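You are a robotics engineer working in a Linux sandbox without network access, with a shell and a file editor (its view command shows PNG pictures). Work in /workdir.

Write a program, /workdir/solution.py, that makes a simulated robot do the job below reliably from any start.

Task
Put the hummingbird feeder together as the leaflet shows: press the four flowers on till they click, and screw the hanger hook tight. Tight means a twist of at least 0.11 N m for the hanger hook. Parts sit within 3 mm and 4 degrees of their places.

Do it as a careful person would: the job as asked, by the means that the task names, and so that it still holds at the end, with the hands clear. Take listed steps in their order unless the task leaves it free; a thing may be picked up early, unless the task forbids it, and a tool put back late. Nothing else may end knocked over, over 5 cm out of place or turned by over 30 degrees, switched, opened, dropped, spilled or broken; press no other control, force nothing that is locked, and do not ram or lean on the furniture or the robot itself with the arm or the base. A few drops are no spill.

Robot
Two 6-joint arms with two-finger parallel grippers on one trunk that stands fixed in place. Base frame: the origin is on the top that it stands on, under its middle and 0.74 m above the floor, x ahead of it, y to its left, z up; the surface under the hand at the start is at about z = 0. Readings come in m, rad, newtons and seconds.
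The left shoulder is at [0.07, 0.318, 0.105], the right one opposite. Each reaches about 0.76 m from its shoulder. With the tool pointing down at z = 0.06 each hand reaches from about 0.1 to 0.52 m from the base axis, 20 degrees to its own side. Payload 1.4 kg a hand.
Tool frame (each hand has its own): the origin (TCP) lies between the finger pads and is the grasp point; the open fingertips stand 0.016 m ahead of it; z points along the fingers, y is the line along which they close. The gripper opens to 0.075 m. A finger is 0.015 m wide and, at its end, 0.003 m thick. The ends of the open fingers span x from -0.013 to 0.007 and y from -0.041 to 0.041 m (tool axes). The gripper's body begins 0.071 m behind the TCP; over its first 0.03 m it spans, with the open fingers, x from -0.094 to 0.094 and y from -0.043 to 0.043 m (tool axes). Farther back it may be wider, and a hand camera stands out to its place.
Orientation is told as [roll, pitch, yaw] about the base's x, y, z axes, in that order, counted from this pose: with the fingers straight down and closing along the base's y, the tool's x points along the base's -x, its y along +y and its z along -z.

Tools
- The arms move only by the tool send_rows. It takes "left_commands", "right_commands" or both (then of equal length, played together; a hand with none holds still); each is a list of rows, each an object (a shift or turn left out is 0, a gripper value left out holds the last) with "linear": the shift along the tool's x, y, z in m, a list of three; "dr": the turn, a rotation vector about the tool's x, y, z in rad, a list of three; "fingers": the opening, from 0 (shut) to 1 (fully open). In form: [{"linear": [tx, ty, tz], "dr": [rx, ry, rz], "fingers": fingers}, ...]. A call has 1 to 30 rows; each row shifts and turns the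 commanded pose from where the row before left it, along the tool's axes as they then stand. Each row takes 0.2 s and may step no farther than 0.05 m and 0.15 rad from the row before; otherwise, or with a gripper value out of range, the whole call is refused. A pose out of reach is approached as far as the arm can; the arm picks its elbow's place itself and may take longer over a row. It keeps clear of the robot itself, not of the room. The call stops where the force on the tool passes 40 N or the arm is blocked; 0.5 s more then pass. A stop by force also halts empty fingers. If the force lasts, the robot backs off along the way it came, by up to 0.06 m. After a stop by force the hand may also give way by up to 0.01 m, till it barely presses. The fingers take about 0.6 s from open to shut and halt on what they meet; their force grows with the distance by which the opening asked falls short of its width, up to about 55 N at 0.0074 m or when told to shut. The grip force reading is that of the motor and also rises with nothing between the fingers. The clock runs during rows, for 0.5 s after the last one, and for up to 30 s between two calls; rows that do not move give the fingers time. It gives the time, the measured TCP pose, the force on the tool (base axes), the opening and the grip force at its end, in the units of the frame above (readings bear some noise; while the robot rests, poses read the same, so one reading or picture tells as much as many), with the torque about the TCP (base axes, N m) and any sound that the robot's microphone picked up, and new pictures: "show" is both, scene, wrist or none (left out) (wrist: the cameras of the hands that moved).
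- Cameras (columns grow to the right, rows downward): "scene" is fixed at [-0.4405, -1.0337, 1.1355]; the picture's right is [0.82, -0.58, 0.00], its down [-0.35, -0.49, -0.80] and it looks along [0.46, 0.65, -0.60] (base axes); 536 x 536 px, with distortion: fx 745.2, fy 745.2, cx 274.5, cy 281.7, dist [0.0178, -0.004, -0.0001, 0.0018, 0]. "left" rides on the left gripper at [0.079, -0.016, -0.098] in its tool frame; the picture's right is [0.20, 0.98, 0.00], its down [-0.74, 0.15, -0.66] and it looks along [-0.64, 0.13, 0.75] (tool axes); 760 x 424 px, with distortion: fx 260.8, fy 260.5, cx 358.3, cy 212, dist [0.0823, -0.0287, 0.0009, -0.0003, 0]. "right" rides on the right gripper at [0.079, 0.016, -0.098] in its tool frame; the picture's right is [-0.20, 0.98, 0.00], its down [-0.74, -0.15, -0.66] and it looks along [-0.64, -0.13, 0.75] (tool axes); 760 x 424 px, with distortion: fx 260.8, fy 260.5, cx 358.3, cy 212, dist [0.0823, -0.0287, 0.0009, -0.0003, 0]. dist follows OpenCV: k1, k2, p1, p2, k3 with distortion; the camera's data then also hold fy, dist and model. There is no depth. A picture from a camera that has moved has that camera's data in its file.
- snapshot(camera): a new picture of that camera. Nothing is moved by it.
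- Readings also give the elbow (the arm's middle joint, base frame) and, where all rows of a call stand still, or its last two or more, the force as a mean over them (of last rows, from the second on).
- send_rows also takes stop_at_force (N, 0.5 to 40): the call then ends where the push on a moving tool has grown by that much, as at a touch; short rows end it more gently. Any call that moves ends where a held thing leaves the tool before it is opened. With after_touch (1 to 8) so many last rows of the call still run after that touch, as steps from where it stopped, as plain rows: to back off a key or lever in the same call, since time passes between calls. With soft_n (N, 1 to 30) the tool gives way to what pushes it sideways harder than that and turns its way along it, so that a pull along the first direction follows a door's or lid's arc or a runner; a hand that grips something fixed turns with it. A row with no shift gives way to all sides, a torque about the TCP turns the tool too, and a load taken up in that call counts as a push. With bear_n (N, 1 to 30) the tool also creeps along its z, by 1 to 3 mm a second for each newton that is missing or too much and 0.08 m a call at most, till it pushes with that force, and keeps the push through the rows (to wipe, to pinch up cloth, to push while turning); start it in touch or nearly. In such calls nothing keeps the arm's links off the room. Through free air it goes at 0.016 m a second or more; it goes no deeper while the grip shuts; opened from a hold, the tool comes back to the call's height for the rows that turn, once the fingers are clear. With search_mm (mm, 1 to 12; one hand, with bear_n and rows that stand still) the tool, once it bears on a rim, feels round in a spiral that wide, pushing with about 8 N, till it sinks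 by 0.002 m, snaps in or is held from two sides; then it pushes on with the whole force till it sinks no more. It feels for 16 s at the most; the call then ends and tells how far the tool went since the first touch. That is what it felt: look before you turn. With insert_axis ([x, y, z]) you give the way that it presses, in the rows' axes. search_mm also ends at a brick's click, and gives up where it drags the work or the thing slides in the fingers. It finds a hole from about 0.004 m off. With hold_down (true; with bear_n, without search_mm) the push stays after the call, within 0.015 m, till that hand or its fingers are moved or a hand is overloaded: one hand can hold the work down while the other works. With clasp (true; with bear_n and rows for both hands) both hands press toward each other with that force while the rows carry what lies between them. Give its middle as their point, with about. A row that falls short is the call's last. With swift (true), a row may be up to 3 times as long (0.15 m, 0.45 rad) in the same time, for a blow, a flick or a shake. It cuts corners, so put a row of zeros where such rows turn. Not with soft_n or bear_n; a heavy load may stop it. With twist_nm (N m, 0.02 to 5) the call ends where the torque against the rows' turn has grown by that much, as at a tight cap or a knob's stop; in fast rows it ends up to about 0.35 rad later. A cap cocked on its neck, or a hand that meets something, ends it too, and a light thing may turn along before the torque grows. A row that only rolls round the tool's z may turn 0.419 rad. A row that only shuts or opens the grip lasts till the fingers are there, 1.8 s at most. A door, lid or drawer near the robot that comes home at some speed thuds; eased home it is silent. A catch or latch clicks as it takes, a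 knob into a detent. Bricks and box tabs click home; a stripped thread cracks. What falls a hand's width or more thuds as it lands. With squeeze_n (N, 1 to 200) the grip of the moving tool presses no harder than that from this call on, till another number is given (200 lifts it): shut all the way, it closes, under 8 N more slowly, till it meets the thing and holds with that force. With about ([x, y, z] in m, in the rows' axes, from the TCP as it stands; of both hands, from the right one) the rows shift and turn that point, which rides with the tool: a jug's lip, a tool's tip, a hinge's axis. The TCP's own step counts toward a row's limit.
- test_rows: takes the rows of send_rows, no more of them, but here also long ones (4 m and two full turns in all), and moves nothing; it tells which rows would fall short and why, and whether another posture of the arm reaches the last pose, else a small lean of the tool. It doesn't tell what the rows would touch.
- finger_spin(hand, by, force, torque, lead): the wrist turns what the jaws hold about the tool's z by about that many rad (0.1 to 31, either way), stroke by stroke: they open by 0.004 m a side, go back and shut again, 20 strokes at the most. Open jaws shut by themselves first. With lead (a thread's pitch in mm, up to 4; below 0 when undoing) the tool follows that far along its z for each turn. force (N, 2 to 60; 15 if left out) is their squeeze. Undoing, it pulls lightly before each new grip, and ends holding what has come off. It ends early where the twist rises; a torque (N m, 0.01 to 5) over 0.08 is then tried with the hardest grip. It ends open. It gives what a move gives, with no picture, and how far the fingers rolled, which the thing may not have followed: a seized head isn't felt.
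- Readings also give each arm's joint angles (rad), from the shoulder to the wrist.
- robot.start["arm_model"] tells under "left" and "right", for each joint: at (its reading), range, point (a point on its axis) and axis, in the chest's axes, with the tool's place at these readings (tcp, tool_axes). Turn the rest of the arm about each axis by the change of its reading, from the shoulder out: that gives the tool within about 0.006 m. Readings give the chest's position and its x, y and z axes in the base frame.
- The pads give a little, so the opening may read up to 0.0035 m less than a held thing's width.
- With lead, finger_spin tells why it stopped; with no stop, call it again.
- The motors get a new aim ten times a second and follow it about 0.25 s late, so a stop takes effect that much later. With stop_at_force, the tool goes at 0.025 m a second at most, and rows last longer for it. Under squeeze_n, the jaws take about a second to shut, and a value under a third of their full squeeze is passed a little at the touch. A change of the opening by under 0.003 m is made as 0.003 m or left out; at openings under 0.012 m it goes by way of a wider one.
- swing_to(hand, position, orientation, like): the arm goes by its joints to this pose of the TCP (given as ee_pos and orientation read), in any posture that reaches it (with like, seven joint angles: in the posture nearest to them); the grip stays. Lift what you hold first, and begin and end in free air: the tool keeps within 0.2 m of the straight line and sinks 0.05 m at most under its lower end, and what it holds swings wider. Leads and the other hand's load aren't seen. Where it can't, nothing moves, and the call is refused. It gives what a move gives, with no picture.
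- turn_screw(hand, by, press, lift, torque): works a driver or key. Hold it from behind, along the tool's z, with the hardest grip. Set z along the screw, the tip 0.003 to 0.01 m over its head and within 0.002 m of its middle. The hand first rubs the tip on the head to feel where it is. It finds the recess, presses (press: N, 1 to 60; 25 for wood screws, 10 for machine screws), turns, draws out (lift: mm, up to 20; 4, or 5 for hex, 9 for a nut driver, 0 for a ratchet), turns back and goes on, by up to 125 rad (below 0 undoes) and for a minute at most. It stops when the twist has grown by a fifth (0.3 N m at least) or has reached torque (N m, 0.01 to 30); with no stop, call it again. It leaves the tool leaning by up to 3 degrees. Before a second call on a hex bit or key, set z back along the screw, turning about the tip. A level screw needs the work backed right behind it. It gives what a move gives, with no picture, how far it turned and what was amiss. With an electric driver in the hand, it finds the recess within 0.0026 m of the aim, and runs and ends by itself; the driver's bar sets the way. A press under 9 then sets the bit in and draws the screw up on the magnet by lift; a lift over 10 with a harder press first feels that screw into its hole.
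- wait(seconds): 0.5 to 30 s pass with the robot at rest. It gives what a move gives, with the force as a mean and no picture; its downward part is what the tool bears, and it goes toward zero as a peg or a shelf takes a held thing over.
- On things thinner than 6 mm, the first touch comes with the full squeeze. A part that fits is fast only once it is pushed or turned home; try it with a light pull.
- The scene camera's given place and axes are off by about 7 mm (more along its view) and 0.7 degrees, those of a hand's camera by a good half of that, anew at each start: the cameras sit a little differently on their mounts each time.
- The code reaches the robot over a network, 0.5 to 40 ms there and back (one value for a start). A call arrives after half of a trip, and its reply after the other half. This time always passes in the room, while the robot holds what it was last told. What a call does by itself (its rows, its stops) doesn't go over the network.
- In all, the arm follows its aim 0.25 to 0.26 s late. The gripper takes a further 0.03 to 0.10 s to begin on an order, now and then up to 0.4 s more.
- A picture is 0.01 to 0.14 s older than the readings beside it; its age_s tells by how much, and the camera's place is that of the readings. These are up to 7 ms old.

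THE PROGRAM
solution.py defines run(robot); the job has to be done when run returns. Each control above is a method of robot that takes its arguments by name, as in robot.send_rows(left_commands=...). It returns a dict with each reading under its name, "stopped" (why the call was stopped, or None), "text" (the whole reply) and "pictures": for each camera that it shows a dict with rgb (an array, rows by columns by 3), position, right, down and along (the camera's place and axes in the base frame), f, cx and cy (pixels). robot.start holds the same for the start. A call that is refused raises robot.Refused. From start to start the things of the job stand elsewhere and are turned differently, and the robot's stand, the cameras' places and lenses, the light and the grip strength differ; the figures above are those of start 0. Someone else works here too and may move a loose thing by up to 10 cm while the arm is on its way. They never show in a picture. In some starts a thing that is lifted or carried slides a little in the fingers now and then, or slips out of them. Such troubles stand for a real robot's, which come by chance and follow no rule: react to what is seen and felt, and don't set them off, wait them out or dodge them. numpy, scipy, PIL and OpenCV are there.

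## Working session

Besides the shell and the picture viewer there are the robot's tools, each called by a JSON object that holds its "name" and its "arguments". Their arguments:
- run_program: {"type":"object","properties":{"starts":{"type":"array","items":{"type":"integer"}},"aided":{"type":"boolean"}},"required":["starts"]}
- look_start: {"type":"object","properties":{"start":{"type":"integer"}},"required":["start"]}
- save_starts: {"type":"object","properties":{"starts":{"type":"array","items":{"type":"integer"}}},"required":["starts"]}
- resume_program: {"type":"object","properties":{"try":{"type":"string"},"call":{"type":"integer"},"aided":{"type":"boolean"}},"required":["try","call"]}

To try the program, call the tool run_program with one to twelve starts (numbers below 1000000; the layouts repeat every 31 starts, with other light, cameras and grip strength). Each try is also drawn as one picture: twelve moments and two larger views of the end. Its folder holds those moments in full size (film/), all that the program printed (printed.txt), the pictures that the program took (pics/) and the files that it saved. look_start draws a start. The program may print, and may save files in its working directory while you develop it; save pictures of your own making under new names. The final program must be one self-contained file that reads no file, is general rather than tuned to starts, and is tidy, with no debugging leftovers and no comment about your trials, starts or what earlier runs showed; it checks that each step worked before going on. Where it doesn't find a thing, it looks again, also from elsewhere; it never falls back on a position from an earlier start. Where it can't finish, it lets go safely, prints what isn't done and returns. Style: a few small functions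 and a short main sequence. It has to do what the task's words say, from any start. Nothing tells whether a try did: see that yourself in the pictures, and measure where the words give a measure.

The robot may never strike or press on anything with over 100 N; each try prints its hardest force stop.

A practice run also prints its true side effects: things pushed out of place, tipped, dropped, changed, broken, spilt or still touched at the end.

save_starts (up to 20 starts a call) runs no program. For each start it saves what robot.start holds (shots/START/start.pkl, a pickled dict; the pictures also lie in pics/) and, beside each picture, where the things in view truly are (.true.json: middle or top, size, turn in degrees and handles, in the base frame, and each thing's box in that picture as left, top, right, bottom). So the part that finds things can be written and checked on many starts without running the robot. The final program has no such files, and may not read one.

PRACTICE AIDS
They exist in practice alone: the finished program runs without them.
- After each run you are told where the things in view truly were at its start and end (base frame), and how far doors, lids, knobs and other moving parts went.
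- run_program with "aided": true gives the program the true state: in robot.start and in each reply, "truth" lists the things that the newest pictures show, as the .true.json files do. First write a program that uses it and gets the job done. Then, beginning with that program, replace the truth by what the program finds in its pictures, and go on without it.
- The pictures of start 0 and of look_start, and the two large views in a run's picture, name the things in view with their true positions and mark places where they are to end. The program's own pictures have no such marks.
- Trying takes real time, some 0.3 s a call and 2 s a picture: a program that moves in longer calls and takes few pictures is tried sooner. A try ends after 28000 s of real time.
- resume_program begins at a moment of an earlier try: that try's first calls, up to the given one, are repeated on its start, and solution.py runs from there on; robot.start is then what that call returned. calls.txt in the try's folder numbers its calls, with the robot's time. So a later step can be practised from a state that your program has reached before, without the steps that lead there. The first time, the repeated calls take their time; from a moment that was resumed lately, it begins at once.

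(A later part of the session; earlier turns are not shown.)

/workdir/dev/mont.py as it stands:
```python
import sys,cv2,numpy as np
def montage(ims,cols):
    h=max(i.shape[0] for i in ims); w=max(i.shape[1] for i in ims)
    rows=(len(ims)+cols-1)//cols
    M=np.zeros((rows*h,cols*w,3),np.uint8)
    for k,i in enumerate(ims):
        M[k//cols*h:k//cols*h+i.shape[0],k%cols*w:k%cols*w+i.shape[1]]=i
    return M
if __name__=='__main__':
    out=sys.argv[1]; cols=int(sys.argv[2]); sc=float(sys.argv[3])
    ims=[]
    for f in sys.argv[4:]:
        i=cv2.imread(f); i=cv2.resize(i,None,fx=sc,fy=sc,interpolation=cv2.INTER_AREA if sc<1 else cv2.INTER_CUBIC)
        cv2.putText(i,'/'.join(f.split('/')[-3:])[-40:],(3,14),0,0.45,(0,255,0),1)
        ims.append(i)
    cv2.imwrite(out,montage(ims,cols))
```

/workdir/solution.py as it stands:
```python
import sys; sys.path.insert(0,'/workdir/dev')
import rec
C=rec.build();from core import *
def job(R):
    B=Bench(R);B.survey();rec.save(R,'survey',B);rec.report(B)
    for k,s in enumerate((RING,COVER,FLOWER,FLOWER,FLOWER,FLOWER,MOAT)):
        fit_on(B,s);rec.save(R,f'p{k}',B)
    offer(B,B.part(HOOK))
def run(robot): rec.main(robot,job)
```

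```bash
cd /workdir && cat src/f_bench.py src/g_task.py
```

```text
# ---------------------------------------------------------------- the bench and all that is on it

SURVEY = ([[rad(turn), -.6, 1.7, 1.35, 1.35, 1.65] for turn in (-40, 0, 40, 80)]
          + [[rad(turn), -.6, 1.7, 1.35, 1.79, -1.65] for turn in (85, 45, 5, -35)])
KIT = (DISH, RING, COVER, FLOWER, FLOWER, FLOWER, FLOWER, MOAT, HOOK)
SPINS = np.array([spun(rad(angle)) for angle in range(0, 360, 15)])
HOVER, CLEAR = .05, .022


@dataclass(eq=False)
class Part:
    shape: Shape
    pose: np.ndarray
    track: list         # its sightings since it last moved


@dataclass
class Plan:
    cost: float
    arm: Arm = None
    pitch: float = 0
    grasp: np.ndarray = None    # the tool's pose where it takes the part
    release: np.ndarray = None  # and where it lets go of it


def pinch(place, yaw, pitch, tips):
    """The tool's pose with its pads at a place, leaning about the line along which they close."""
    axes = rot(yaw * UP) @ DOWN @ rot((0, -pitch, 0))
    height = tips + .008 * np.cos(pitch) + .0084 * abs(np.sin(pitch))
    return pose(np.r_[place[:2], height] - axes @ (-.002, 0, .008), axes)


def grasps(part, pitch):
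    """Ways to take a part, in groups within which it sits alike in the hand."""
    frame, tips = part.pose, part.shape.grip[0]
    if part.shape is HOOK:
        place = apply(frame, .046 * UP)
        return [[pinch(place, bearing(side * frame[:, 2]), pitch, max(tips, place[2] - .011))] for side in (1, -1)]
    if part.shape is RING:
        gaps = bearing(frame[:, 0]) + rad(np.arange(22.5, 360, 45))
        return [[pinch(frame[:3, 3] + .0955 * heading(at), at + side, pitch, tips) for at in gaps]
                for side in rad((90, -90))]
    return [[pinch(frame[:3, 3], yaw, pitch, tips) for yaw in rad(range(0, 360, 15))]]


def raise_map(heights, pieces):
    for piece in pieces:
        corners = cv2.convexHull(np.int32((piece - GRID[0, 0])[:, 1::-1] / CELL * 16))
        heights = np.maximum(heights, cv2.fillConvexPoly(0 * heights, corners, float(piece[:, 2].max()), 8, 4))
    return heights


class Bench:
    """What is known of the table, the parts and the arms."""

    def __init__(self, robot):
        self.arms = [Arm(robot, 'left'), Arm(robot, 'right')]
        self.parts, self.tracks, self.fitted = [], [], []
        self.clutter = np.zeros(GRID.shape[:2], np.float32)

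    def part(self, shape):
        return next(part for part in self.parts if part.shape is shape)

    @property
    def feeder(self):
        return self.parts[0]

    def survey(self):
        """Look all over the table with both hands, learn the arms' errors and find the parts."""
        views = []
        for arm in self.arms:
            arm.relax()
            arm.follow([np.r_[arm.joints[0], REST[1:]]])
        for arm in self.arms:
            for posture in SURVEY:
                arm.follow([posture], 1.3)
                views.append(View(arm))
            arm.follow([REST], 1.3)
            arm.mount = find_mount(views[-len(SURVEY):])
            for view in views[-len(SURVEY):]:
                view.hidden = arm.screen()
        self.study(views)

    def make_way(self, arm):
        """Draw the other arm back."""
        for other in self.arms:
            if other is not arm and (other.joints[0] > .4 or abs(other.joints - REST)[1:].max() > .2):
                self.travel(other, np.r_[min(other.joints[0], .3), REST[1:]])

    def travel(self, arm, joints, load=(), **options):
        """Take an arm to a posture, with its hand and load passing over the feeder."""
        points = np.concatenate([hand(arm.opening), *(apply(arm.held, piece) for piece in load)])
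        hang = max(-(points @ tool[2, :3]).min() for tool in arm.chain(np.array([arm.joints, joints]))[0])
        arm.travel(joints, max(piece[:, 2].max() for piece in self.feeder.shape.pieces) + CLEAR + hang, **options)

    def study(self, views):
        def groups(shape, height, within):
            return group([seen for view in views for seen in view.search(shape, height) if seen.quality > .55], within)

        self.tracks = [track for shape in KIT[:3] for track in groups(shape, .015, .1)[:1]]
        calibrate(self.arms, self.tracks)
        found = list(zip(KIT, self.tracks))
        for shape in (FLOWER, MOAT, HOOK):
            tracks = [track for track in groups(shape, .003, .025) if shape is HOOK or support(track) > .5]
            found += [(shape, track) for track in tracks[:KIT.count(shape)]]
        self.tracks = [track for shape, track in found if shape is not HOOK]
        r = calibrate(self.arms, self.tracks)
        print('chi', np.median(r).round(2), r.max().round(1), [(s.name[-4:], round(float(support(t)), 1)) for s, t in found])  # DEV
        self.parts = [Part(shape, grounded(shape, track[0].pose()), track) for shape, track in found]
        taken = self.heights() > 0
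        for part in self.parts:
            taken |= (norm(GRID - part.pose[:3, 3], axis=2) < part.shape.radius) & (part.shape is not HOOK)
        self.clutter = find_clutter(views, taken)
        self.table = cv2.fillConvexPoly(np.uint8(taken), cv2.convexHull(np.argwhere(taken)[:, ::-1]), 1) > 0

    def heights(self, *skip):
        """How high things stand on each cell of the table."""
        robot = [lathe((60, 70)), lathe((40, 600))]
        robot += [lathe((55, 350)) + arm.base for arm in self.arms]
        parts = [apply(part.pose, piece) for part in self.parts if part not in skip for piece in part.shape.pieces]
        return raise_map(self.clutter, robot + parts)

    def effort(self, arm, tools, rise, opening, heights):
        """How hard it is for an arm to bring its tool straight down to each of these poses."""
        joints = arm.reach(np.array([tools, raised(tools, rise)]))
        points = hand(opening) @ tools[:, :3, :3].swapaxes(1, 2) + tools[:, None, :3, 3]
        crowding = sum(weight * np.maximum(np.nanmax(on_grid(grown(heights, cells), points) - points[..., 2], 1), 0)
                       for cells, weight in ((0, 60), (2, 20), (5, 5)))
        strain = (.02 / arm.margin(joints) + .03 * joints[..., 5] ** 2 + .1 * joints[..., 1] ** 2).max(0)
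        return np.nan_to_num(crowding + strain + 1000 * np.maximum(.001 - points[..., 2].min(1), 0), nan=np.inf)

    def plan(self, part, goals, rise, toll=0, pitches=range(-20, 50, 10), lean=2):
        """The easiest way to take a part and to lower it by rise onto one of the goals, each with its toll."""
        heights, opening, best = self.heights(part), part.shape.grip[2], Plan(np.inf)
        for arm in self.arms:
            for pitch in sorted(rad(pitches), key=abs):
                for tools in map(np.array, grasps(part, pitch)):
                    costs = self.effort(arm, tools, HOVER, opening, heights) + lean * pitch ** 2
                    grasp, cost = tools[costs.argmin()], costs.min()
                    if cost + np.min(toll) < best.cost:
                        releases = goals @ inv(part.pose) @ grasp
                        costs = cost + toll + self.effort(arm, releases, rise, opening, heights)
                        if costs.min() < best.cost:
                            best = Plan(costs.min(), arm, pitch, grasp, releases[costs.argmin()])
        if best.arm and not all(map(best.arm.allows, best.arm.reach(np.array([best.grasp, best.release])))):
            return self.plan(part, goals, rise, toll, pitches, lean)
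        return best

    def plan_shift(self, part):
        """The easiest way to move a part to a free place that suits the arm nearest to the feeder."""
        middle, home = self.feeder.pose[:3, 3], min(self.arms, key=lambda arm: norm(arm.base - self.feeder.pose[:3, 3]))
        room = distance(self.heights(part) == 0) - part.shape.radius
        if part is not self.feeder:
            room = np.minimum(room, norm(GRID - middle, axis=2) - RING.radius - part.shape.radius)
        tolls = 30 * (norm(GRID - home.base, axis=2) - .28) ** 2 + .01 / np.maximum(room - .01, 1e-6)
        tolls = np.where(self.table, tolls, np.inf)[::5, ::5].ravel()
        cells = np.argsort(tolls)[:40]
        centred = pose(-centre(part) * [1, 1, 0]) @ grounded(part.shape, part.pose)
        goals = np.concatenate([pose(at) @ SPINS[::2] @ centred for at in GRID[::5, ::5].reshape(-1, 3)[cells]])
        tolls = np.repeat(tolls[cells], len(SPINS[::2]))
        if part.shape is HOOK:
            outward = goals[:, :3, 3] - home.base
            tolls += 8 * ((goals[:, :3, 2] * outward).sum(1) / norm(outward, axis=1) + .3) ** 2
        return self.plan(part, goals, HOVER, tolls)

    def vantages(self, arm, part, tool, load=()):
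        """Postures near a tool pose, those first from which a part is seen best."""
        shifts = np.array([(x, y, z) for x in (-.04, 0, .04, .08) for y in (-.12, -.06, 0, .06, .12) for z in (0, .04)])
        tools = np.array([pose(rot((bearing(tool[:, 1]) - rad(90)) * UP) @ (shift * [-1, 1, 1])) @ tool for shift in shifts])
        eyes, clear = inv(tools @ arm.mount) @ part.pose, 1 - arm.screen(load)
        clear[:15], clear[-15:] = 0, 0
        costs = 1.5 * norm(shifts, axis=1) + .5 * self.effort(arm, tools, 0, .075, self.heights())
        for _, pieces in part.shape.layers:
            points = np.concatenate(pieces) @ eyes[:, :3, :3].swapaxes(1, 2) + eyes[:, None, :3, 3]
            costs -= np.nan_to_num(sample(clear, arm.camera.project(points))).mean(1) / len(part.shape.layers)
        print('   vantage', shifts[costs.argmin()], costs.min().round(2))  # DEV
        return arm.reach(tools[np.argsort(costs)[:min(3, np.isfinite(costs).sum())]])

    def note(self, part, view, seen):
        """Learn from a sighting of a part that lies on the table, and take it as the part's pose."""
        if part.shape is not HOOK:
            if not part.track or norm((seen.pose() - part.track[-1].pose())[:2, 3]) > .02:
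                part.track = []
                self.tracks.append(part.track)
            part.track.append(seen)
            calibrate(self.arms, self.tracks)
            seen = view.locate(part.shape, grounded(part.shape, seen.pose()), on_table(part.shape, .005, .002), (0,))
        part.pose = seen.pose()

    def spot(self, part, view, shift=.012):
        """Find a part in a view, where it was or, if it may have been shifted far, anywhere near."""
        turns = (0,) if part is self.feeder else None
        seen = view.locate(part.shape, grounded(part.shape, part.pose), on_table(part.shape, shift, .004), turns)
        print('   spot', part.shape.name, round(seen.quality, 2), (1000 * (seen.pose() - part.pose)[:3, 3]).round(1))  # DEV
        keep(view, 'spot%.0f' % (100 * seen.quality))  # DEV
        if seen.quality < .6 and shift > .01:
            others = [other.pose[:2, 3] for other in self.parts if other.shape is part.shape and other is not part]
            found = [seen for seen in view.search(part.shape)
                     if all(norm(seen.pose()[:2, 3] - at) > .02 for at in others)]
            seen = max([seen, *found], key=lambda seen: seen.quality)
        if seen.quality > .6:
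            self.note(part, view, seen)
        return seen.quality > .6


def centre(part):
    return apply(part.pose, (part.shape is HOOK) * .055 * UP)


def grounded(shape, frame):
    """The nearest pose in which a part lies on the table."""
    if shape is HOOK:
        return raised(frame, np.clip(apply(frame, .019 * UP)[2], .0124, .023) - apply(frame, .019 * UP)[2])
    return pose(frame[:3, 3] * [1, 1, 0], rot(bearing(frame[:, 0]) * UP))


# ---------------------------------------------------------------- picking and placing

NUDGES = [.0013 * k ** .5 * heading(2.4 * k) for k in range(14)]


def nearest(poses, to):
    return min(poses, key=lambda frame: norm(gap(frame, to) * np.repeat([1, .1], 3)))


def holds(arm, part):
    width = part.shape.grip[1]
    return abs(arm.opening - width) < min(.005, .7 * width)


def check_hold(arm, part, view):
    """See how a part sits in the fingers, and hide it from further fits."""
    if not holds(arm, part):
        raise Trouble(f'the {part.shape.name} slipped')
    tool = arm.tool
    doubt = spread(tool, (.003, .002, .003), (.03, .08, .03))
    seen = view.locate(part.shape, tool @ arm.held, doubt, (0,) if part.shape in (RING, COVER) else None)
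    print('   held', round(seen.share, 2), (1000 * gap(arm.held, arm.mount @ seen.frame)).round(1))  # DEV
    keep(view, 'held%.0f' % (100 * seen.share))  # DEV
    if seen.share > .4:
        arm.held = arm.mount @ seen.frame
    view.hidden = arm.screen(part.shape.pieces)


def look(bench, arm, part, tool, load=None):
    """Find a part from near a tool pose, trying several vantages, and check the load on the way."""
    pieces = load.shape.pieces if load else ()
    for joints in filter(arm.allows, bench.vantages(arm, part, tool, pieces)):
        bench.travel(arm, joints, pieces, opening=None if load else .075)
        view = View(arm)
        if load:
            check_hold(arm, load, view)
        if bench.spot(part, view):
            return view
    raise Trouble(f'the {part.shape.name} is not where it was')


def lower(arm, tool, beyond=.004, step=.01, part=None, seat=None):
    """Lower the tool step by step onto a pose and a little beyond; returns how far over it it stops."""
    drift = np.zeros(3)
    while True:
        height = max(gap(tool, arm.tool)[2] - step, -beyond)
        arm.move(pose(height * UP - drift) @ tool, .3)
        miss = gap(raised(tool, height), arm.tool)[:3]
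        tell(arm, 'down %.0f' % (1000 * height), raised(tool, height), part, seat)  # DEV
        if miss[2] > .0055 or height == -beyond:
            return height + miss[2]
        drift += miss * [.6, .6, 0]


def take(bench, part, planner):
    """Pick a part up as the planner says, after a close look at it; returns the plan."""
    for _ in range(4):
        plan = planner()
        if plan.arm is None:
            raise Trouble(f'the {part.shape.name} is out of reach')
        arm = plan.arm
        print(' take', part.shape.name, arm.hand, 'cost %.2f pitch %.0f' % (plan.cost, np.degrees(plan.pitch)), arm.reach(plan.grasp).round(2))  # DEV
        bench.make_way(arm)
        look(bench, arm, part, raised(plan.grasp, HOVER))
        grasp = nearest(np.concatenate(grasps(part, plan.pitch)), plan.grasp)
        if norm(gap(grasp, plan.grasp)[:3]) < .025:
            break
    arm.move(raised(grasp, .04), opening=part.shape.grip[2])
    if lower(arm, grasp, 0, .017) > .006:
        raise Trouble(f'the fingers met something by the {part.shape.name}')
    arm.grip(0)
    tell(arm, 'shut', grasp)  # DEV
    arm.held, part.track = inv(arm.tool) @ part.pose, []
    arm.move(raised(grasp, HOVER))
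    if not holds(arm, part):
        raise Trouble(f'the fingers missed the {part.shape.name}')
    return plan


def let_go(arm, part, rise=HOVER):
    arm.grip(part.shape.grip[2])
    part.pose, arm.held = arm.tool @ arm.held, None
    arm.move(raised(arm.tool, rise))


def shift(bench, part):
    """Move a part to a better place on the table."""
    plan = take(bench, part, lambda: bench.plan_shift(part))
    arm = plan.arm
    bench.travel(arm, arm.reach(raised(plan.release, HOVER)), part.shape.pieces)
    check_hold(arm, part, View(arm))
    lower(arm, grounded(part.shape, arm.tool @ arm.held) @ inv(arm.held), .002, .017)
    let_go(arm, part)
    part.pose = grounded(part.shape, part.pose)


def upright(frame, on):
    """The pose at the origin of another and along its z that is otherwise turned like this one."""
    return on @ spun(2 * np.arctan2(*Rotation.from_matrix(on[:3, :3].T @ frame[:3, :3]).as_quat()[2:]))


def press(arm, part=None, seat=None):
    """Press down ever harder; tells whether something clicked."""
    joints, aim, tool, clicked = arm.joints, arm.aim, arm.tool, False
    for force in (7, 12, 16, 20, 24, 28):
        clicked = 'snap' in arm.send(np.linspace(arm.aim, arm.strain(joints, force), 4)[1:], rest=2)
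        tell(arm, 'press %d' % force, tool, part, seat)  # DEV
        if clicked or norm(gap(tool, arm.tool)[:3]) > .01 or norm(arm.reply[arm.hand + '_contact_force']) > 31:
            break
    arm.send(np.linspace(arm.aim, aim, 4)[1:])
    return clicked


def seats(bench, shape):
    """The free places for a part, in the feeder's frame."""
    if shape is not FLOWER:
        return [pose(shape.seat[0] * UP)]
    taken = [seat[:2, 3] for kind, seat in bench.fitted if kind is FLOWER]
    places = [np.r_[port[:, :2].mean(0), shape.seat[0]] for port in PORTS]
    return [pose(place) for place in places if all(norm(place[:2] - at) > .02 for at in taken)]


def fetch(bench, part):
    """Pick a part up in a way that brings it to a free seat, after moving it nearer if need be."""
    def planner():
        goals = np.concatenate([bench.feeder.pose @ seat @ SPINS for seat in seats(bench, part.shape)])
        leaning = dict(pitches=(-38, -30), lean=0) if part.shape is HOOK else dict(lean=4)
        return bench.plan(part, goals, TIP + CLEAR - part.shape.seat[0], **leaning)

    for _ in range(3):
        cost = planner().cost
        if cost < 1 or cost < bench.plan_shift(part).cost + .6:
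            break
        shift(bench, part)
    return take(bench, part, planner)


def offer(bench, part):
    """Fetch a part and lower it onto its seat; returns the arm, which still holds it, and the seat."""
    feeder, plan = bench.feeder, fetch(bench, part)
    arm, (floor, entry) = plan.arm, part.shape.seat
    seat = min(seats(bench, part.shape), key=lambda seat: norm((feeder.pose @ seat - plan.release @ arm.held)[:3, 3]))

    def goal(height=floor):
        return upright(plan.release @ arm.held, feeder.pose @ raised(seat, height - floor)) @ inv(arm.held)

    for _ in range(3):
        look(bench, arm, feeder, goal(TIP + CLEAR), part)
        arm.move(goal(TIP + CLEAR))
        arm.move(goal(entry + .014), .4)
        view = View(arm)
        check_hold(arm, part, view)
        bench.spot(feeder, view, .004)
        if part.shape is HOOK: save(arm.robot, 'overhook', bench, arm, part, goal(), seat); return arm, seat  # DEV
        for nudge in NUDGES:
            height = lower(arm, pose(nudge) @ goal(), part=part, seat=seat[:3, 3])
            if height < .0055 and (part.shape is not FLOWER or press(arm, part, seat[:3, 3])):
                return arm, seat
            arm.move(raised(arm.tool, .009), .4)
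        arm.move(goal(TIP + CLEAR), .4)
    raise Trouble(f'the {part.shape.name} does not go on')


def confirm(bench, arm, part, seat):
    feeder = bench.feeder
    feeder.track = []
    arm.grip(.075)
    view = View(arm)
    seen = view.locate(part.shape, upright(part.pose, feeder.pose @ seat), spread(np.eye(4), (.002, .002, .003), [.03] * 3), (0,))
    keep(view, 'placed')  # DEV
    place = seen.pose()
    print('   placed', round(seen.quality, 2), (1000 * (place - feeder.pose @ seat)[:3, 3]).round(1), 'tilt', np.degrees(place[:2, 2]).round(1))  # DEV
    frame = grounded(part.shape, place if part.shape in (RING, COVER) else feeder.pose)
    turn = spun(bearing(feeder.pose[:, 0]) - bearing(frame[:, 0]))
    bench.fitted = [(shape, turn @ at) for shape, at in bench.fitted]
    bench.fitted.append((part.shape, seat @ spun(bearing(place[:, 0]) - bearing(frame[:, 0]))))
    bench.parts.remove(part)
    feeder.shape, feeder.pose = assembly(bench.fitted), frame
    bench.spot(feeder, view, .004)
    tell(arm, 'done', arm.tool, part, seat[:3, 3])  # DEV


def fit_on(bench, shape):
    part = min((part for part in bench.parts if part.shape is shape), key=lambda part: norm((part.pose - bench.feeder.pose)[:2, 3]))
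    arm, seat = offer(bench, part)
    let_go(arm, part, max(HOVER, TIP + .01 - shape.seat[0]))
    confirm(bench, arm, part, seat)
```

```bash
cd /workdir && cat dev/rec.py dev/ed.py dev/at.py dev/fo.py
```

```text
"""dev wrapper: logs every call; builds the module from src"""
import os
os.environ.setdefault('OPENBLAS_NUM_THREADS','1')
import glob,pickle,time,sys,types,re,io
import numpy as np,cv2
def source(dev=True):
    s=''.join(open(f).read() for f in sorted(glob.glob('/workdir/src/*.py')))
    return s if dev else ''.join(l for l in s.splitlines(True) if '# DEV' not in l)
SRC=None
def build():
    global SRC
    m=types.ModuleType('core');sys.modules['core']=m;s=SRC=SRC or source();p=f'/tmp/core_{abs(hash(s))%99999}.py';open(p,'w').write(s);exec(compile(s,p,'exec'),m.__dict__)
    cv2.setNumThreads(1);np.set_printoptions(suppress=True,linewidth=200,legacy='1.25');m.tell=tell;m.keep=keep;m.save=save
    return m
CUR=None;N=[0];SHOTS=[]
def truth_of(R,name,near=None):
    T=[t for t in (R.truth or []) if t['name']==name]
    if not T: return None
    return T[0] if near is None else min(T,key=lambda t:np.linalg.norm(np.array(t['centre'])-near))
def tell(arm,tag,goal,part=None,seat=None):
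    import core as C
    R=arm.robot;e=C.gap(goal,arm.tool);r=arm.reply;h=arm.hand;x=''
    if part is not None and R.truth:
        est=(arm.tool@arm.held if arm.held is not None else part.pose)[:3,3];t=truth_of(R,part.shape.name,est);d=truth_of(R,'nectar dish')
        if t:
            x=f"| true z {t['foot_top_z'][0]*1e3:.0f} tilt {t['tilt']}"
            if d and seat is not None:
                o=np.array(t['centre'])-d['centre'];c=truth_of(R,'feeder cover')
                if np.hypot(*seat[:2])>.01 and c: o=min((np.array(t['centre'])-c['centre']-.0476*C.heading(np.radians(c['yaw']+45+90*k)) for k in range(4)),key=lambda v:np.hypot(*v[:2]))
                x+=f" off {(o[:2]*1e3).round().astype(int)} dish {d['centre'][:2]} t{d['tilt']}"
    snd=[l for l in r['text'].split('\n') if not l.startswith(('left_','right_','chest','t:','left joints','right joints'))]
    print(f"  [{R.n} {R.t:.0f}s] {tag} e{(e[:3]*1e3).round(1)} {np.degrees(np.linalg.norm(e[3:])):.1f}d f{np.round(r[h+'_contact_force']).astype(int)} w{arm.opening*1e3:.1f}",x,*snd)
def keep(view,tag):
    import core as C
    R=view.dev_rows;uv=R[:,6:8]
    if not len(uv): return
    b=np.array([*np.maximum(uv.min(0)-15,0),*(uv.max(0)+15)]).astype(int)
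    im=view.data['rgb'][b[1]:b[3],b[0]:b[2],::-1];k=min(470/im.shape[1],330/im.shape[0]);im=cv2.resize(im,None,fx=k,fy=k,interpolation=cv2.INTER_CUBIC)
    for q,o in zip(uv,R[:,5]): cv2.circle(im,tuple(np.round((q-b[:2])*k+(k-1)/2).astype(int)),1,(0,255,0) if abs(o)<1 else (255,0,0),-1)
    cv2.putText(im,f'{view.arm.robot.n} {tag}',(3,14),0,.5,(255,255,255));N[0]+=1;cv2.imwrite(f'fit{N[0]:03d}_{tag}.jpg',im)
class Rec:
    def __init__(s,robot,n=0):
        global CUR;CUR=s
        s.r=robot;s.start=robot.start;s.n0=n;s.Refused=robot.Refused;s.log=[];s.t0=time.time();s.truth=robot.start.get('truth');s.t=robot.start.get('t');s.n=n
    def __getattr__(s,name):
        if name.startswith('__'): raise AttributeError(name)
        def call(**kw):
            r=getattr(s.r,name)(**kw);s.n+=1;s.truth=r.get('truth',s.truth);s.t=r.get('t',s.t)
            s.log.append((name,kw,{k:v for k,v in r.items() if k!='pictures'}));return r
        return call
    def dump(s): open('core.txt','w').write(SRC);pickle.dump(({k:v for k,v in s.start.items() if k!='pictures'},s.log),open('log.pkl','wb'))
SHAPES=('DISH','RING','COVER','FLOWER','MOAT','HOOK')
class P(pickle.Pickler):
    def persistent_id(s,o):
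        import core
        if type(o) is core.Picture: return ('cam',{k:(v if k!='rgb' else None) for k,v in o.data.items()})
        if isinstance(o,Rec): return 'robot'
        for n in SHAPES:
            if o is getattr(core,n): return n
class U(pickle.Unpickler):
    def persistent_load(s,k):
        import core
        if isinstance(k,tuple): return core.Picture({**k[1],'rgb':np.zeros((424,760,3),np.uint8)})
        return s.robot if k=='robot' else getattr(core,k)
def save(R,tag,*state):
    P(open(f'ck_{tag}.pkl','wb')).dump((R.n,state));print(f'== checkpoint {tag} call {R.n} t {R.t:.0f} cpu {time.process_time():.0f} real {time.time()-R.t0:.0f}')
def restore(R,path):
    u=U(open(path,'rb'));u.robot=R;R.n,state=u.load();return state
class Replay:
    """a robot that answers from a run's log"""
    class Refused(Exception): pass
    def __init__(s,run):
        s.start,s.log=pickle.load(open(run+'/log.pkl','rb'));s.k=0
        s.start['pictures']={h:load_pic(f'{run}/pics/000_{h}.png') for h in('left','right') if os.path.exists(f'{run}/pics/000_{h}.png')}
        s.pics=[f for f in sorted(glob.glob(run+'/pics/*.png'),key=lambda f:int(os.path.basename(f).split('_')[0])) if not os.path.basename(f).startswith('000')]
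    def __getattr__(s,name):
        if name.startswith('__'): raise AttributeError(name)
        def call(**kw):
            n,k,r=s.log[s.k];s.k+=1;assert n==name,(s.k,n,name)
            if n=='snapshot': r={**r,'pictures':{kw['camera']:load_pic(s.pics.pop(0))}}
            return r
        return call
def load_pic(f):
    import json
    d=json.load(open(f[:-4]+'.json'));d['rgb']=cv2.imread(f)[:,:,::-1].copy();d['file']=f;return d

def main(robot,job,ck=None,loud=0):
    """runs job(R,*state); all output goes to log.txt, only '==' lines and the end to stdout"""
    import contextlib,traceback
    R=Rec(robot);state=restore(R,ck) if ck else ();out=io.StringIO()
    try:
        with contextlib.redirect_stdout(out): job(R,*state)
    except Exception as e: out.write(traceback.format_exc())
    finally:
        R.dump();T=out.getvalue();open('log.txt','w').write(T);L=T.strip().split('\n')
        print(' '.join(l.split()[2]+'@'+l.split()[4] for l in L if l.startswith('== check')));print('\n'.join(l[:170] for l in L[-2:]))
def report(B):
    import core as C
    for p in B.parts:
        t=truth_of(CUR,p.shape.name,p.pose[:3,3]);c=C.apply(p.pose,.0585*C.UP) if p.shape is C.HOOK else p.pose[:3,3]
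        if t: print(p.shape.name[-5:],((c-t['centre'])[:2]*1e3).round(),end='; ')
    print()
def sub(f,a,b,n=1):
    f='/workdir/src/'+f if '/' not in f else f
    s=open(f).read();assert a in s,(f,a);open(f,'w').write(s.replace(a,b,n))
def between(f,a,b,new):
    f='/workdir/src/'+f if '/' not in f else f
    s=open(f).read();i=s.index(a);j=s.index(b,i) if b else len(s);open(f,'w').write(s[:i]+new+s[j:])
"""python dev/at.py RUN CALL...: pickles the program's Bench and innermost locals just before call CALL+1"""
import sys,os,io,contextlib;sys.path.insert(0,'/workdir/dev');import rec,pickle,numpy as np
run=os.path.abspath(sys.argv[1]);calls=[int(c) for c in sys.argv[2:]];os.makedirs('/tmp/rp',exist_ok=True);os.chdir('/tmp/rp')
rec.SRC=open(run+'/core.txt').read();G={};exec(open(run+'/solution.py').read().replace('rec.main(','rec.main(loud=1,job='),G);import core as C
L=[];old=C.View.locate
def loc(s,shape,guess,doubt,turns=None):
    r=old(s,shape,guess,doubt,turns);by=sys._getframe(1).f_code.co_name
    if by!='search': L.append(dict(n=rec.CUR.n,file=s.data['file'],by=by,name=shape.name,layers=shape.layers if shape.name=='feeder' else 0,holes=shape.holes,sign=shape.sign,eye=s.eye,guess=guess,doubt=doubt,turns=turns,hidden=np.packbits(s.hidden>0),q=r.quality,frame=r.frame,opening=s.opening,truth=rec.CUR.truth,mount=s.arm.mount))
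    return r
C.View.locate=loc
oldread=C.Arm.read
def read(s,reply):
    oldread(s,reply)
    if rec.CUR.n in calls:
        f=sys._getframe(1);loc={}
        while f:
            for k,v in f.f_locals.items():
                if isinstance(v,(C.Bench,C.Arm,C.Part,C.Plan,np.ndarray,float)): loc.setdefault(k,v)
            f=f.f_back
        rec.P(open(f'{run}/ck_{rec.CUR.n}.pkl','wb')).dump((rec.CUR.n,loc));print('saved',rec.CUR.n,list(loc),file=sys.stderr)
C.Arm.read=read
try:
    with contextlib.redirect_stdout(io.StringIO()): G['run'](rec.Replay(run))
except Exception as e: print(repr(e))
pickle.dump(L,open(run+'/fits.pkl','wb'))
"""offline fits"""
import sys,pickle,glob;sys.path.insert(0,'/workdir/dev')
import rec
C=rec.build();from core import *
from mont import montage
class FV(View):
    eye=None
    def __init__(s,e):
        Picture.__init__(s,rec.load_pic(e['file']));s.eye=e['eye'];s.arm=s.joints=s.lead=None
        s.hidden=np.unpackbits(e['hidden'])[:424*760].reshape(424,760).astype(np.float32)
def fits(*runs): return [e for r in runs for f in sorted(glob.glob(f'/workdir/runs/{r}/fits.pkl')) for e in pickle.load(open(f,'rb'))]
def draw(c,tag='',W=620,H=420):
    R=c.dev_rows;uv=R[:,6:8];b=np.array([*np.maximum(uv.min(0)-12,0),*(uv.max(0)+12)]).astype(int)
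    im=c.data['rgb'][b[1]:b[3],b[0]:b[2],::-1];k=min(W/im.shape[1],H/im.shape[0]);im=cv2.resize(im,None,fx=k,fy=k,interpolation=cv2.INTER_CUBIC)
    for q,o in zip(uv,R[:,5]): cv2.circle(im,tuple(np.round((q-b[:2])*k+(k-1)/2).astype(int)),1,(0,255,0) if abs(o)<1 else (255,0,0),-1)
    cv2.putText(im,tag,(3,14),0,.5,(255,255,255));return im
```

{"name": "run_program", "arguments": {"starts": [1,22], "aided": true}}

```text
start 1: the program ran to its end; ended at 564 s after 476 calls; force stops 0; side effects: none; picture: runs/013_start1/film.png
truly, at the start (base frame, m): nectar dish middle [0.197, -0.005, 0.048], turned -108.0 degrees; perch ring middle [0.371, 0.234, 0.006], turned -89.0 degrees; feeder cover middle [0.465, -0.269, 0.015], turned 109.0 degrees; ant moat middle [0.209, 0.234, 0.013], turned -78.0 degrees; feeder flower middle [0.224, -0.136, 0.008], turned 11.0 degrees; feeder flower middle [0.276, -0.308, 0.008], turned 105.0 degrees; feeder flower middle [0.33, -0.02, 0.008], turned 179.0 degrees; feeder flower middle [0.446, -0.069, 0.008], turned 11.0 degrees; hanger hook middle [0.222, 0.371, 0.011], turned -17.0 degrees; hook block middle [0.395, 0.415, 0.01], turned -90.0 degrees; feeder leaflet middle [0.594, 0.099, 0.133], turned -88.0 degrees; yellow plant label middle [0.441, 0.6, 0.03], turned -90.0 degrees; purple pot middle [0.352, 0.612, 0.037], turned -90.0 degrees; blue pot middle [0.265, 0.612, 0.037], turned -90.0 degrees; pink plant label middle [0.439, 0.64, 0.03], turned -90.0 degrees; label stand middle [0.44, 0.66, 0.011], turned -90.0 degrees
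truly, at the end (base frame, m): nectar dish middle [0.199, -0.004, 0.048], turned -108.0 degrees; perch ring middle [0.198, -0.004, 0.024], turned -87.0 degrees; feeder cover middle [0.199, -0.003, 0.05], turned -41.0 degrees; ant moat middle [0.199, -0.004, 0.077], turned -71.0 degrees; feeder flower middle [0.196, 0.045, 0.054], turned 22.0 degrees; feeder flower middle [0.151, -0.007, 0.054], turned -127.0 degrees; feeder flower middle [0.203, -0.051, 0.054], turned -75.0 degrees; feeder flower middle [0.247, 0.0, 0.054], turned -22.0 degrees; hanger hook middle [0.356, -0.11, 0.009], turned -137.0 degrees; feeder leaflet middle [0.594, 0.099, 0.133], turned -88.0 degrees
survey@68 p0@99 p1@167 p2@202 p3@236 p4@293 p5@340 p6@398
    raise Trouble(f'the {part.shape.name} is out of reach')
core.Trouble: the hanger hook is out of reach

start 22: the program ran to its end; ended at 396 s after 323 calls; force stops 0; side effects: none; picture: runs/013_start22/film.png
truly, at the start (base frame, m): nectar dish middle [0.365, 0.145, 0.048], turned 175.0 degrees; perch ring middle [0.224, 0.385, 0.006], turned 87.0 degrees; feeder cover middle [0.408, -0.159, 0.015], turned -41.0 degrees; ant moat middle [0.415, 0.394, 0.013], turned -25.0 degrees; feeder flower middle [0.264, -0.137, 0.008], turned -132.0 degrees; feeder flower middle [0.132, 0.112, 0.008], turned 96.0 degrees; feeder flower middle [0.297, -0.004, 0.008], turned 39.0 degrees; hanger hook middle [0.524, 0.512, 0.009], turned 97.0 degrees; feeder leaflet middle [0.597, 0.211, 0.133], turned -93.0 degrees; hook block middle [0.435, 0.532, 0.01], turned -79.0 degrees; yellow plant label middle [0.441, 0.7, 0.03], turned -90.0 degrees; purple pot middle [0.352, 0.712, 0.037], turned -90.0 degrees
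truly, at the end (base frame, m): nectar dish middle [0.369, 0.142, 0.048], turned 174.0 degrees; perch ring middle [0.369, 0.142, 0.024], turned -57.0 degrees; feeder cover middle [0.368, 0.141, 0.05], turned 5.0 degrees; ant moat middle [0.415, 0.394, 0.013], turned -25.0 degrees; feeder flower middle [0.264, -0.137, 0.008], turned -132.0 degrees; feeder flower middle [0.331, 0.172, 0.054], turned -64.0 degrees; feeder flower middle [0.405, 0.111, 0.054], turned 94.0 degrees; feeder flower middle [0.337, 0.105, 0.054], turned 82.0 degrees; hanger hook middle [0.524, 0.512, 0.009], turned 97.0 degrees
survey@66 p0@98 p1@156 p2@194 p3@277 p4@311
    raise Trouble(f'the {self.hand} arm was stopped: {reason}')
core.Trouble: the left arm was stopped: out of reach
```

```bash
cd /workdir && cut -c1-170 runs/013_start1/log.txt | grep -v "down [1-9]" | head -150
```

```text
chi 1.24 10.4 [('dish', 5.1), ('ring', 3.2), ('over', 4.6), ('ower', 5.6), ('ower', 3.7), ('ower', 3.3), ('ower', 3.1), ('moat', 5.8), ('hook', 2.1)]
== checkpoint survey call 68 t 105 cpu 15 real 126
 dish [-6. -3.];  ring [-10.  -0.]; cover [-9.  5.]; lower [-5. -1.]; lower [108. -49.]; lower [-5. -0.]; lower [-8. -0.];  moat [-8. -2.];  hook [-8. -2.]; 
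 take perch ring left cost 0.29 pitch 0 [-0.03  0.48  1.66  0.98  1.57 -0.42]
   vantage [ 0.04 -0.06  0.04] -0.74
   spot perch ring 0.85 [-2.3 -1.8  2. ]
  [80 130s] down 0 e[ 0.  -0.4  0.4] 0.9d f[1 0 4] w20.6 
  [81 131s] shut e[-0.  -0.2  0. ] 0.7d f[-3  1  4] w4.2 
   vantage [0.04 0.06 0.  ] -0.82
   held 0.94 [ 1.7 -0.2  0.1  2.2  0.1  7.7]
   spot nectar dish 0.9 [-0.8 -0.2  0.8]
   held 0.92 [-0.  -0.  -0.   1.  -0.7 -2.1]
   spot nectar dish 0.89 [-1.4  1.9  1.2]
  [93 147s] down 0 e[-0.3  0.6 -0.6] 0.3d f[-1  0  6] w4.2 | true z 18 tilt 0 off [0 0] dish [0.197, -0.005] t0
  [94 148s] down -4 e[-0.6  0.6  3.2] 0.3d f[2 0 8] w4.2 | true z 18 tilt 0 off [0 0] dish [0.197, -0.005] t0
   placed 0.79 [ 0.4 -0.  -1. ] tilt [-0.4  0.2]
   spot feeder 0.84 [ 0.3 -0.1  0.1]
  [99 155s] done e[0. 0. 0.] 0.0d f[ 0  0 -4] w75.0 | true z 18 tilt 0 off [0 0] dish [0.197, -0.005] t0
== checkpoint p0 call 99 t 155 cpu 16 real 183
   barred [ 1.13  0.21  1.82  0.96  1.46 -0.4 ]
   barred [1.11 0.21 1.82 0.95 1.59 0.36]
   barred [ 1.14  0.21  1.81  1.02  1.4  -0.91]
   barred [1.01 0.3  1.73 1.12 1.54 1.05]
   barred [ 1.24  0.17  1.89  1.09  1.54 -1.87]
   barred [ 1.24  0.25  1.79  1.1   1.54 -1.34]
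   barred [0.99 0.22 1.82 1.1  1.54 1.55]
   barred [ 1.17  0.36  1.64  1.14  1.54 -0.37]
   barred [1.06 0.35 1.66 1.14 1.54 0.57]
   barred [1.11 0.37 1.63 1.15 1.54 0.1 ]
   barred [ 1.11  0.05  2.01  0.74  1.47 -0.16]
   barred [ 1.07  0.09  1.96  0.84  1.3  -0.69]
   barred [ 1.05  0.17  1.86  1.02  1.2  -1.25]
   barred [0.92 0.09 2.01 0.97 1.38 2.01]
 take feeder cover right cost 1.04 pitch -20 [ 0.3   0.56  1.59  1.02  1.89 -1.45]
   vantage [0. 0. 0.] -0.8
   spot feeder cover 1.0 [4.  2.5 1.8]
  [142 173s] down 0 e[-0.1  1.2 -0.1] 0.8d f[0 0 2] w51.9 
  [143 174s] shut e[-0.2  1.5  0. ] 0.7d f[-3  0  3] w32.5 
   vantage [ 0.   -0.12  0.  ] -0.45
   held 0.92 [ 0.3 -0.3 -0.6  4.5 -9.   2.9]
   spot feeder 0.88 [-1.6 -1.6  3. ]
   held 0.77 [ 0.3 -0.1 -0.2 -7.9  5.8 -1. ]
   spot feeder 0.99 [ 0.7  0.9 -0.3]
  [160 202s] down -0 e[-1.1  0.5  1.4] 0.5d f[0 0 6] w32.5 | true z 35 tilt 1 off [0 1] dish [0.197, -0.005] t0
  [161 203s] down -4 e[-1.   0.6  4.9] 0.8d f[-2  0  7] w32.5 | true z 35 tilt 1 off [1 1] dish [0.197, -0.005] t0
   placed 0.91 [-0.2  0.2 -0.1] tilt [ 0.3 -0.3]
   spot feeder 0.9 [-0.7 -0.2  2.6]
  [167 209s] done e[0. 0. 0.] 0.0d f[ 1  0 -1] w75.0 | true z 35 tilt 0 off [1 1] dish [0.197, -0.005] t0
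== checkpoint p1 call 167 t 209 cpu 20 real 265
 take feeder flower right cost 0.45 pitch 10 [ 0.81 -0.07  2.3   0.83  1.4  -0.95]
   vantage [0. 0. 0.] -0.96
   spot feeder flower 0.93 [-2.6 -5.4  8.2]
  [180 225s] down 0 e[ 1.8  1.8 -0.6] 0.6d f[-3 -2  0] w50.0 
  [181 227s] shut e[ 2.8  2.2 -0.8] 0.8d f[-4 -2  1] w28.4 
   vantage [0.04 0.   0.  ] -0.72
   held 0.9 [  0.1  -3.1   3.1 -12.3  20.5  -6.8]
   spot feeder 0.86 [0.2 2.1 0.6]
   held 0.97 [ -1.2  -0.2   1.6   3.3 -36.3 -16.9]
   spot feeder 0.78 [-0.9 -0.9 -0.7]
  [192 240s] down -2 e[-0.2 -0.6  3.3] 0.6d f[2 1 7] w28.4 | true z 47 tilt 1 off [0 0] dish [0.197, -0.005] t0
  [193 241s] down -4 e[-0.5 -0.2  4.7] 0.7d f[1 0 8] w28.4 | true z 47 tilt 1 off [0 1] dish [0.197, -0.005] t0
  [194 243s] press 7 e[-0.5  0.6 -0.5] 0.4d f[ 3  2 14] w28.4 | true z 47 tilt 1 off [0 1] dish [0.197, -0.005] t0
  [195 244s] press 12 e[-0.8  0.1 -1.2] 0.4d f[ 2  2 15] w28.4 | true z 47 tilt 1 off [0 1] dish [0.197, -0.005] t0
  [196 246s] press 16 e[-0.3  0.2 -2.4] 0.4d f[ 1  3 21] w28.4 | true z 46 tilt 1 off [0 1] dish [0.197, -0.005] t0 heard: snap
   placed 0.95 [ 1.6 -1.9  4.8] tilt [ 0.6 -0.7]
   spot feeder 0.85 [0.8 1.1 1.3]
  [202 252s] done e[0. 0. 0.] 0.0d f[ 0  0 -3] w75.0 | true z 46 tilt 0 off [0 1] dish [0.197, -0.005] t0
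== checkpoint p2 call 202 t 252 cpu 21 real 334
 take feeder flower right cost 0.37 pitch 0 [0.72 0.6  1.46 1.08 1.54 0.78]
   vantage [0. 0. 0.] -0.94
   spot feeder flower 0.93 [ 0.3  3.8 -0.3]
  [214 266s] down 0 e[-1.  -0.9 -0.1] 0.5d f[0 1 2] w50.0 
  [215 267s] shut e[-1.2 -0.8 -0.4] 0.5d f[-1 -1  4] w27.9 
   vantage [0.04 0.   0.  ] -0.72
   held 0.94 [  0.3  -0.8   0.8  -2.6 -21.6  12.5]
   spot feeder 0.86 [ 1.  -1.7  0.8]
   held 0.99 [-1.5 -0.3  2.3  6.  19.8 20.1]
   spot feeder 0.82 [-0.7 -0.3 -0.2]
  [227 285s] down -4 e[0.3 0.8 0.1] 0.6d f[1 6 5] w27.9 | true z 47 tilt 1 off [ 0 -1] dish [0.197, -0.005] t0
  [228 286s] press 7 e[-0.7  0.  -0.3] 0.1d f[-1  0 11] w27.9 | true z 47 tilt 1 off [ 0 -1] dish [0.197, -0.005] t0
  [229 288s] press 12 e[-0.6 -0.1 -0.8] 0.1d f[ 0  1 16] w27.9 | true z 47 tilt 1 off [ 0 -1] dish [0.197, -0.005] t0
  [230 290s] press 16 e[-1.2  0.4 -2.2] 0.2d f[ 0  1 20] w27.9 | true z 46 tilt 1 off [ 0 -1] dish [0.197, -0.005] t0 heard: snap
   placed 0.98 [ 0.6 -2.2  0.8] tilt [0.4 0.4]
   spot feeder 0.78 [ 0.7 -0.4  0.7]
  [236 296s] done e[0. 0. 0.] 0.0d f[-1  0 -4] w74.9 | true z 46 tilt 0 off [ 0 -1] dish [0.197, -0.005] t0
== checkpoint p3 call 236 t 296 cpu 22 real 395
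 take feeder flower right cost 0.50 pitch 10 [0.52 0.72 1.25 1.   1.55 0.07]
   vantage [0. 0. 0.] -0.95
   spot feeder flower 0.0 [0. 0. 0.]
   barred [0.69 0.78 1.12 0.87 1.71 0.38]
 take feeder flower right cost 0.82 pitch 20 [0.62 0.73 1.23 0.83 1.58 0.16]
   vantage [0. 0. 0.] -0.95
   spot feeder flower 1.0 [-4.9 -1.2  5.2]
  [256 315s] down 0 e[-0.5  1.  -2.7] 0.2d f[8 6 2] w49.8 
  [257 316s] shut e[-0.3  1.  -2.7] 0.3d f[6 6 0] w28.6 
   vantage [0. 0. 0.] -0.64
   held 0.82 [  2.7   2.1  -0.5  -4.3 -28.9  27.1]
   spot feeder 0.83 [ 0.2  1.4 -0.4]
   held 0.78 [  -1.4   -0.2    2.5  -60.4   38.3 -147.1]
   spot feeder 0.77 [ 0.4 -0.7 -1.1]
  [269 331s] down -0 e[ 0.1 -1.6  9.5] 0.8d f[ 0  0 11] w28.6 | true z 53 tilt 2 off [ 5 -3] dish [0.198, -0.005] t0
  [272 336s] down -0 e[ 0.7 -1.   9.7] 0.3d f[ 3  0 14] w28.6 | true z 53 tilt 1 off [ 4 -1] dish [0.198, -0.005] t0
  [277 342s] down -0 e[-2.3 -1.7  9.6] 0.7d f[-2  1 13] w28.6 | true z 53 tilt 1 off [ 4 -1] dish [0.198, -0.005] t0
  [280 347s] down -0 e[-0.2 -1.8  9.6] 0.3d f[ 1  0 12] w28.6 | true z 53 tilt 1 off [ 2 -4] dish [0.198, -0.005] t0
  [283 351s] down -1 e[-3.7  1.6  3.7] 1.2d f[-4  0  7] w28.6 | true z 47 tilt 0 off [1 0] dish [0.198, -0.005] t0
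  [284 352s] down -4 e[-3.4  1.5  6.5] 1.5d f[-4  0 10] w28.6 | true z 47 tilt 0 off [1 0] dish [0.198, -0.004] t0
  [285 354s] press 7 e[0.  0.3 0.3] 0.2d f[-1 -1  9] w28.6 | true z 47 tilt 0 off [1 0] dish [0.198, -0.004] t0
  [286 355s] press 12 e[-0.4 -0.  -0.5] 0.2d f[ 0  0 15] w28.6 | true z 47 tilt 0 off [1 0] dish [0.198, -0.005] t0
  [287 357s] press 16 e[-0.7 -1.1 -2.2] 0.4d f[ 0  1 20] w28.6 | true z 46 tilt 0 off [1 0] dish [0.198, -0.005] t0 heard: snap
   placed 0.93 [-0.8  1.8  4.5] tilt [ 1.  -0.1]
   spot feeder 0.79 [ 2.6  2.2 -0.4]
  [293 363s] done e[0. 0. 0.] 0.0d f[ 0 -1 -3] w75.0 | true z 46 tilt 0 off [1 0] dish [0.199, -0.004] t0
== checkpoint p4 call 293 t 363 cpu 23 real 482
 take feeder flower right cost 0.70 pitch 10 [-0.1  -0.15  2.37  0.82  1.69  1.  ]
   vantage [0. 0. 0.] -0.96
   spot feeder flower 0.99 [-0.3  4.3  5.8]
  [305 375s] down 0 e[ 0.5 -0.  -1.2] 0.3d f[6 0 0] w50.0 
  [306 376s] shut e[ 0.8  0.3 -1.3] 0.4d f[4 0 1] w28.6 
   vantage [0.   0.   0.04] -0.83
   held 0.85 [ 1.4  1.5  1.   1.6 18.2 -0.5]
   spot feeder 0.77 [-1.8  1.1  1.8]
   held 0.88 [    0.9     0.2    -1.3  -247.5   -15.9 -1224.2]
   spot feeder 0.74 [-1.3 -1.2 -0.7]
  [331 412s] down -4 e[ 0.8 -2.5  8.2] 0.8d f[ 2 -1 11] w28.6 | true z 47 tilt 2 off [-1 -1] dish [0.199, -0.004] t0
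  [332 414s] press 7 e[-0.7  0.1 -0.1] 0.0d f[ 0 -3 10] w28.6 | true z 47 tilt 2 off [-1 -1] dish [0.199, -0.004] t0
  [333 415s] press 12 e[-0.5 -0.3 -0.5] 0.1d f[ 0  0 14] w28.6 | true z 46 tilt 2 off [-1 -1] dish [0.199, -0.004] t0
  [334 417s] press 16 e[-0.2 -0.3 -1.7] 0.1d f[ 0  2 19] w28.6 | true z 46 tilt 2 off [-1 -1] dish [0.199, -0.004] t0 heard: snap
   placed 1.0 [-0.7 -1.3  5.7] tilt [-0.4 -0.3]
   spot feeder 0.84 [0.8 1.2 0.5]
  [340 423s] done e[0. 0. 0.] 0.0d f[ 0  2 -3] w75.0 | true z 46 tilt 0 off [-1 -1] dish [0.199, -0.004] t0
== checkpoint p5 call 340 t 423 cpu 24 real 580
   barred [1.05 0.29 1.63 1.19 1.57 1.14]
   barred [ 1.17  0.22  1.69  1.02  1.57 -0.05]
   barred [ 1.28  0.28  1.64  1.19  1.58 -1.24]
   barred [1.09 0.36 1.54 1.21 1.57 0.66]
   barred [ 1.25  0.35  1.55  1.21  1.57 -0.75]
   barred [1.04 0.21 1.73 1.17 1.57 1.66]
   barred [ 1.29  0.2   1.74  1.17  1.58 -1.76]
   barred [ 1.2   0.39  1.5   1.23  1.57 -0.28]
   barred [1.14 0.39 1.49 1.23 1.57 0.19]
   barred [0.96 0.13 1.86 1.07 1.4  1.84]
   barred [ 1.37  0.1   1.88  1.06  1.74 -1.95]
 take ant moat left cost 0.74 pitch -20 [0.08 0.06 2.29 1.06 1.38 0.55]
   vantage [0. 0. 0.] -0.96
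   spot ant moat 0.94 [-3.7  1.2 -0.1]
  [376 441s] down 0 e[ 0.5 -0.6 -0.9] 0.3d f[ 0 -2  4] w75.0 
  [377 442s] shut e[ 0.4 -0.6 -1.1] 0.3d f[-1 -1  4] w50.5 
   vantage [0.   0.12 0.  ] -0.68
   held 0.79 [  0.4  -1.1   0.9   4.9 -13.6  -9.1]
   spot feeder 0.71 [-0.7 -0.6 -0.2]
```

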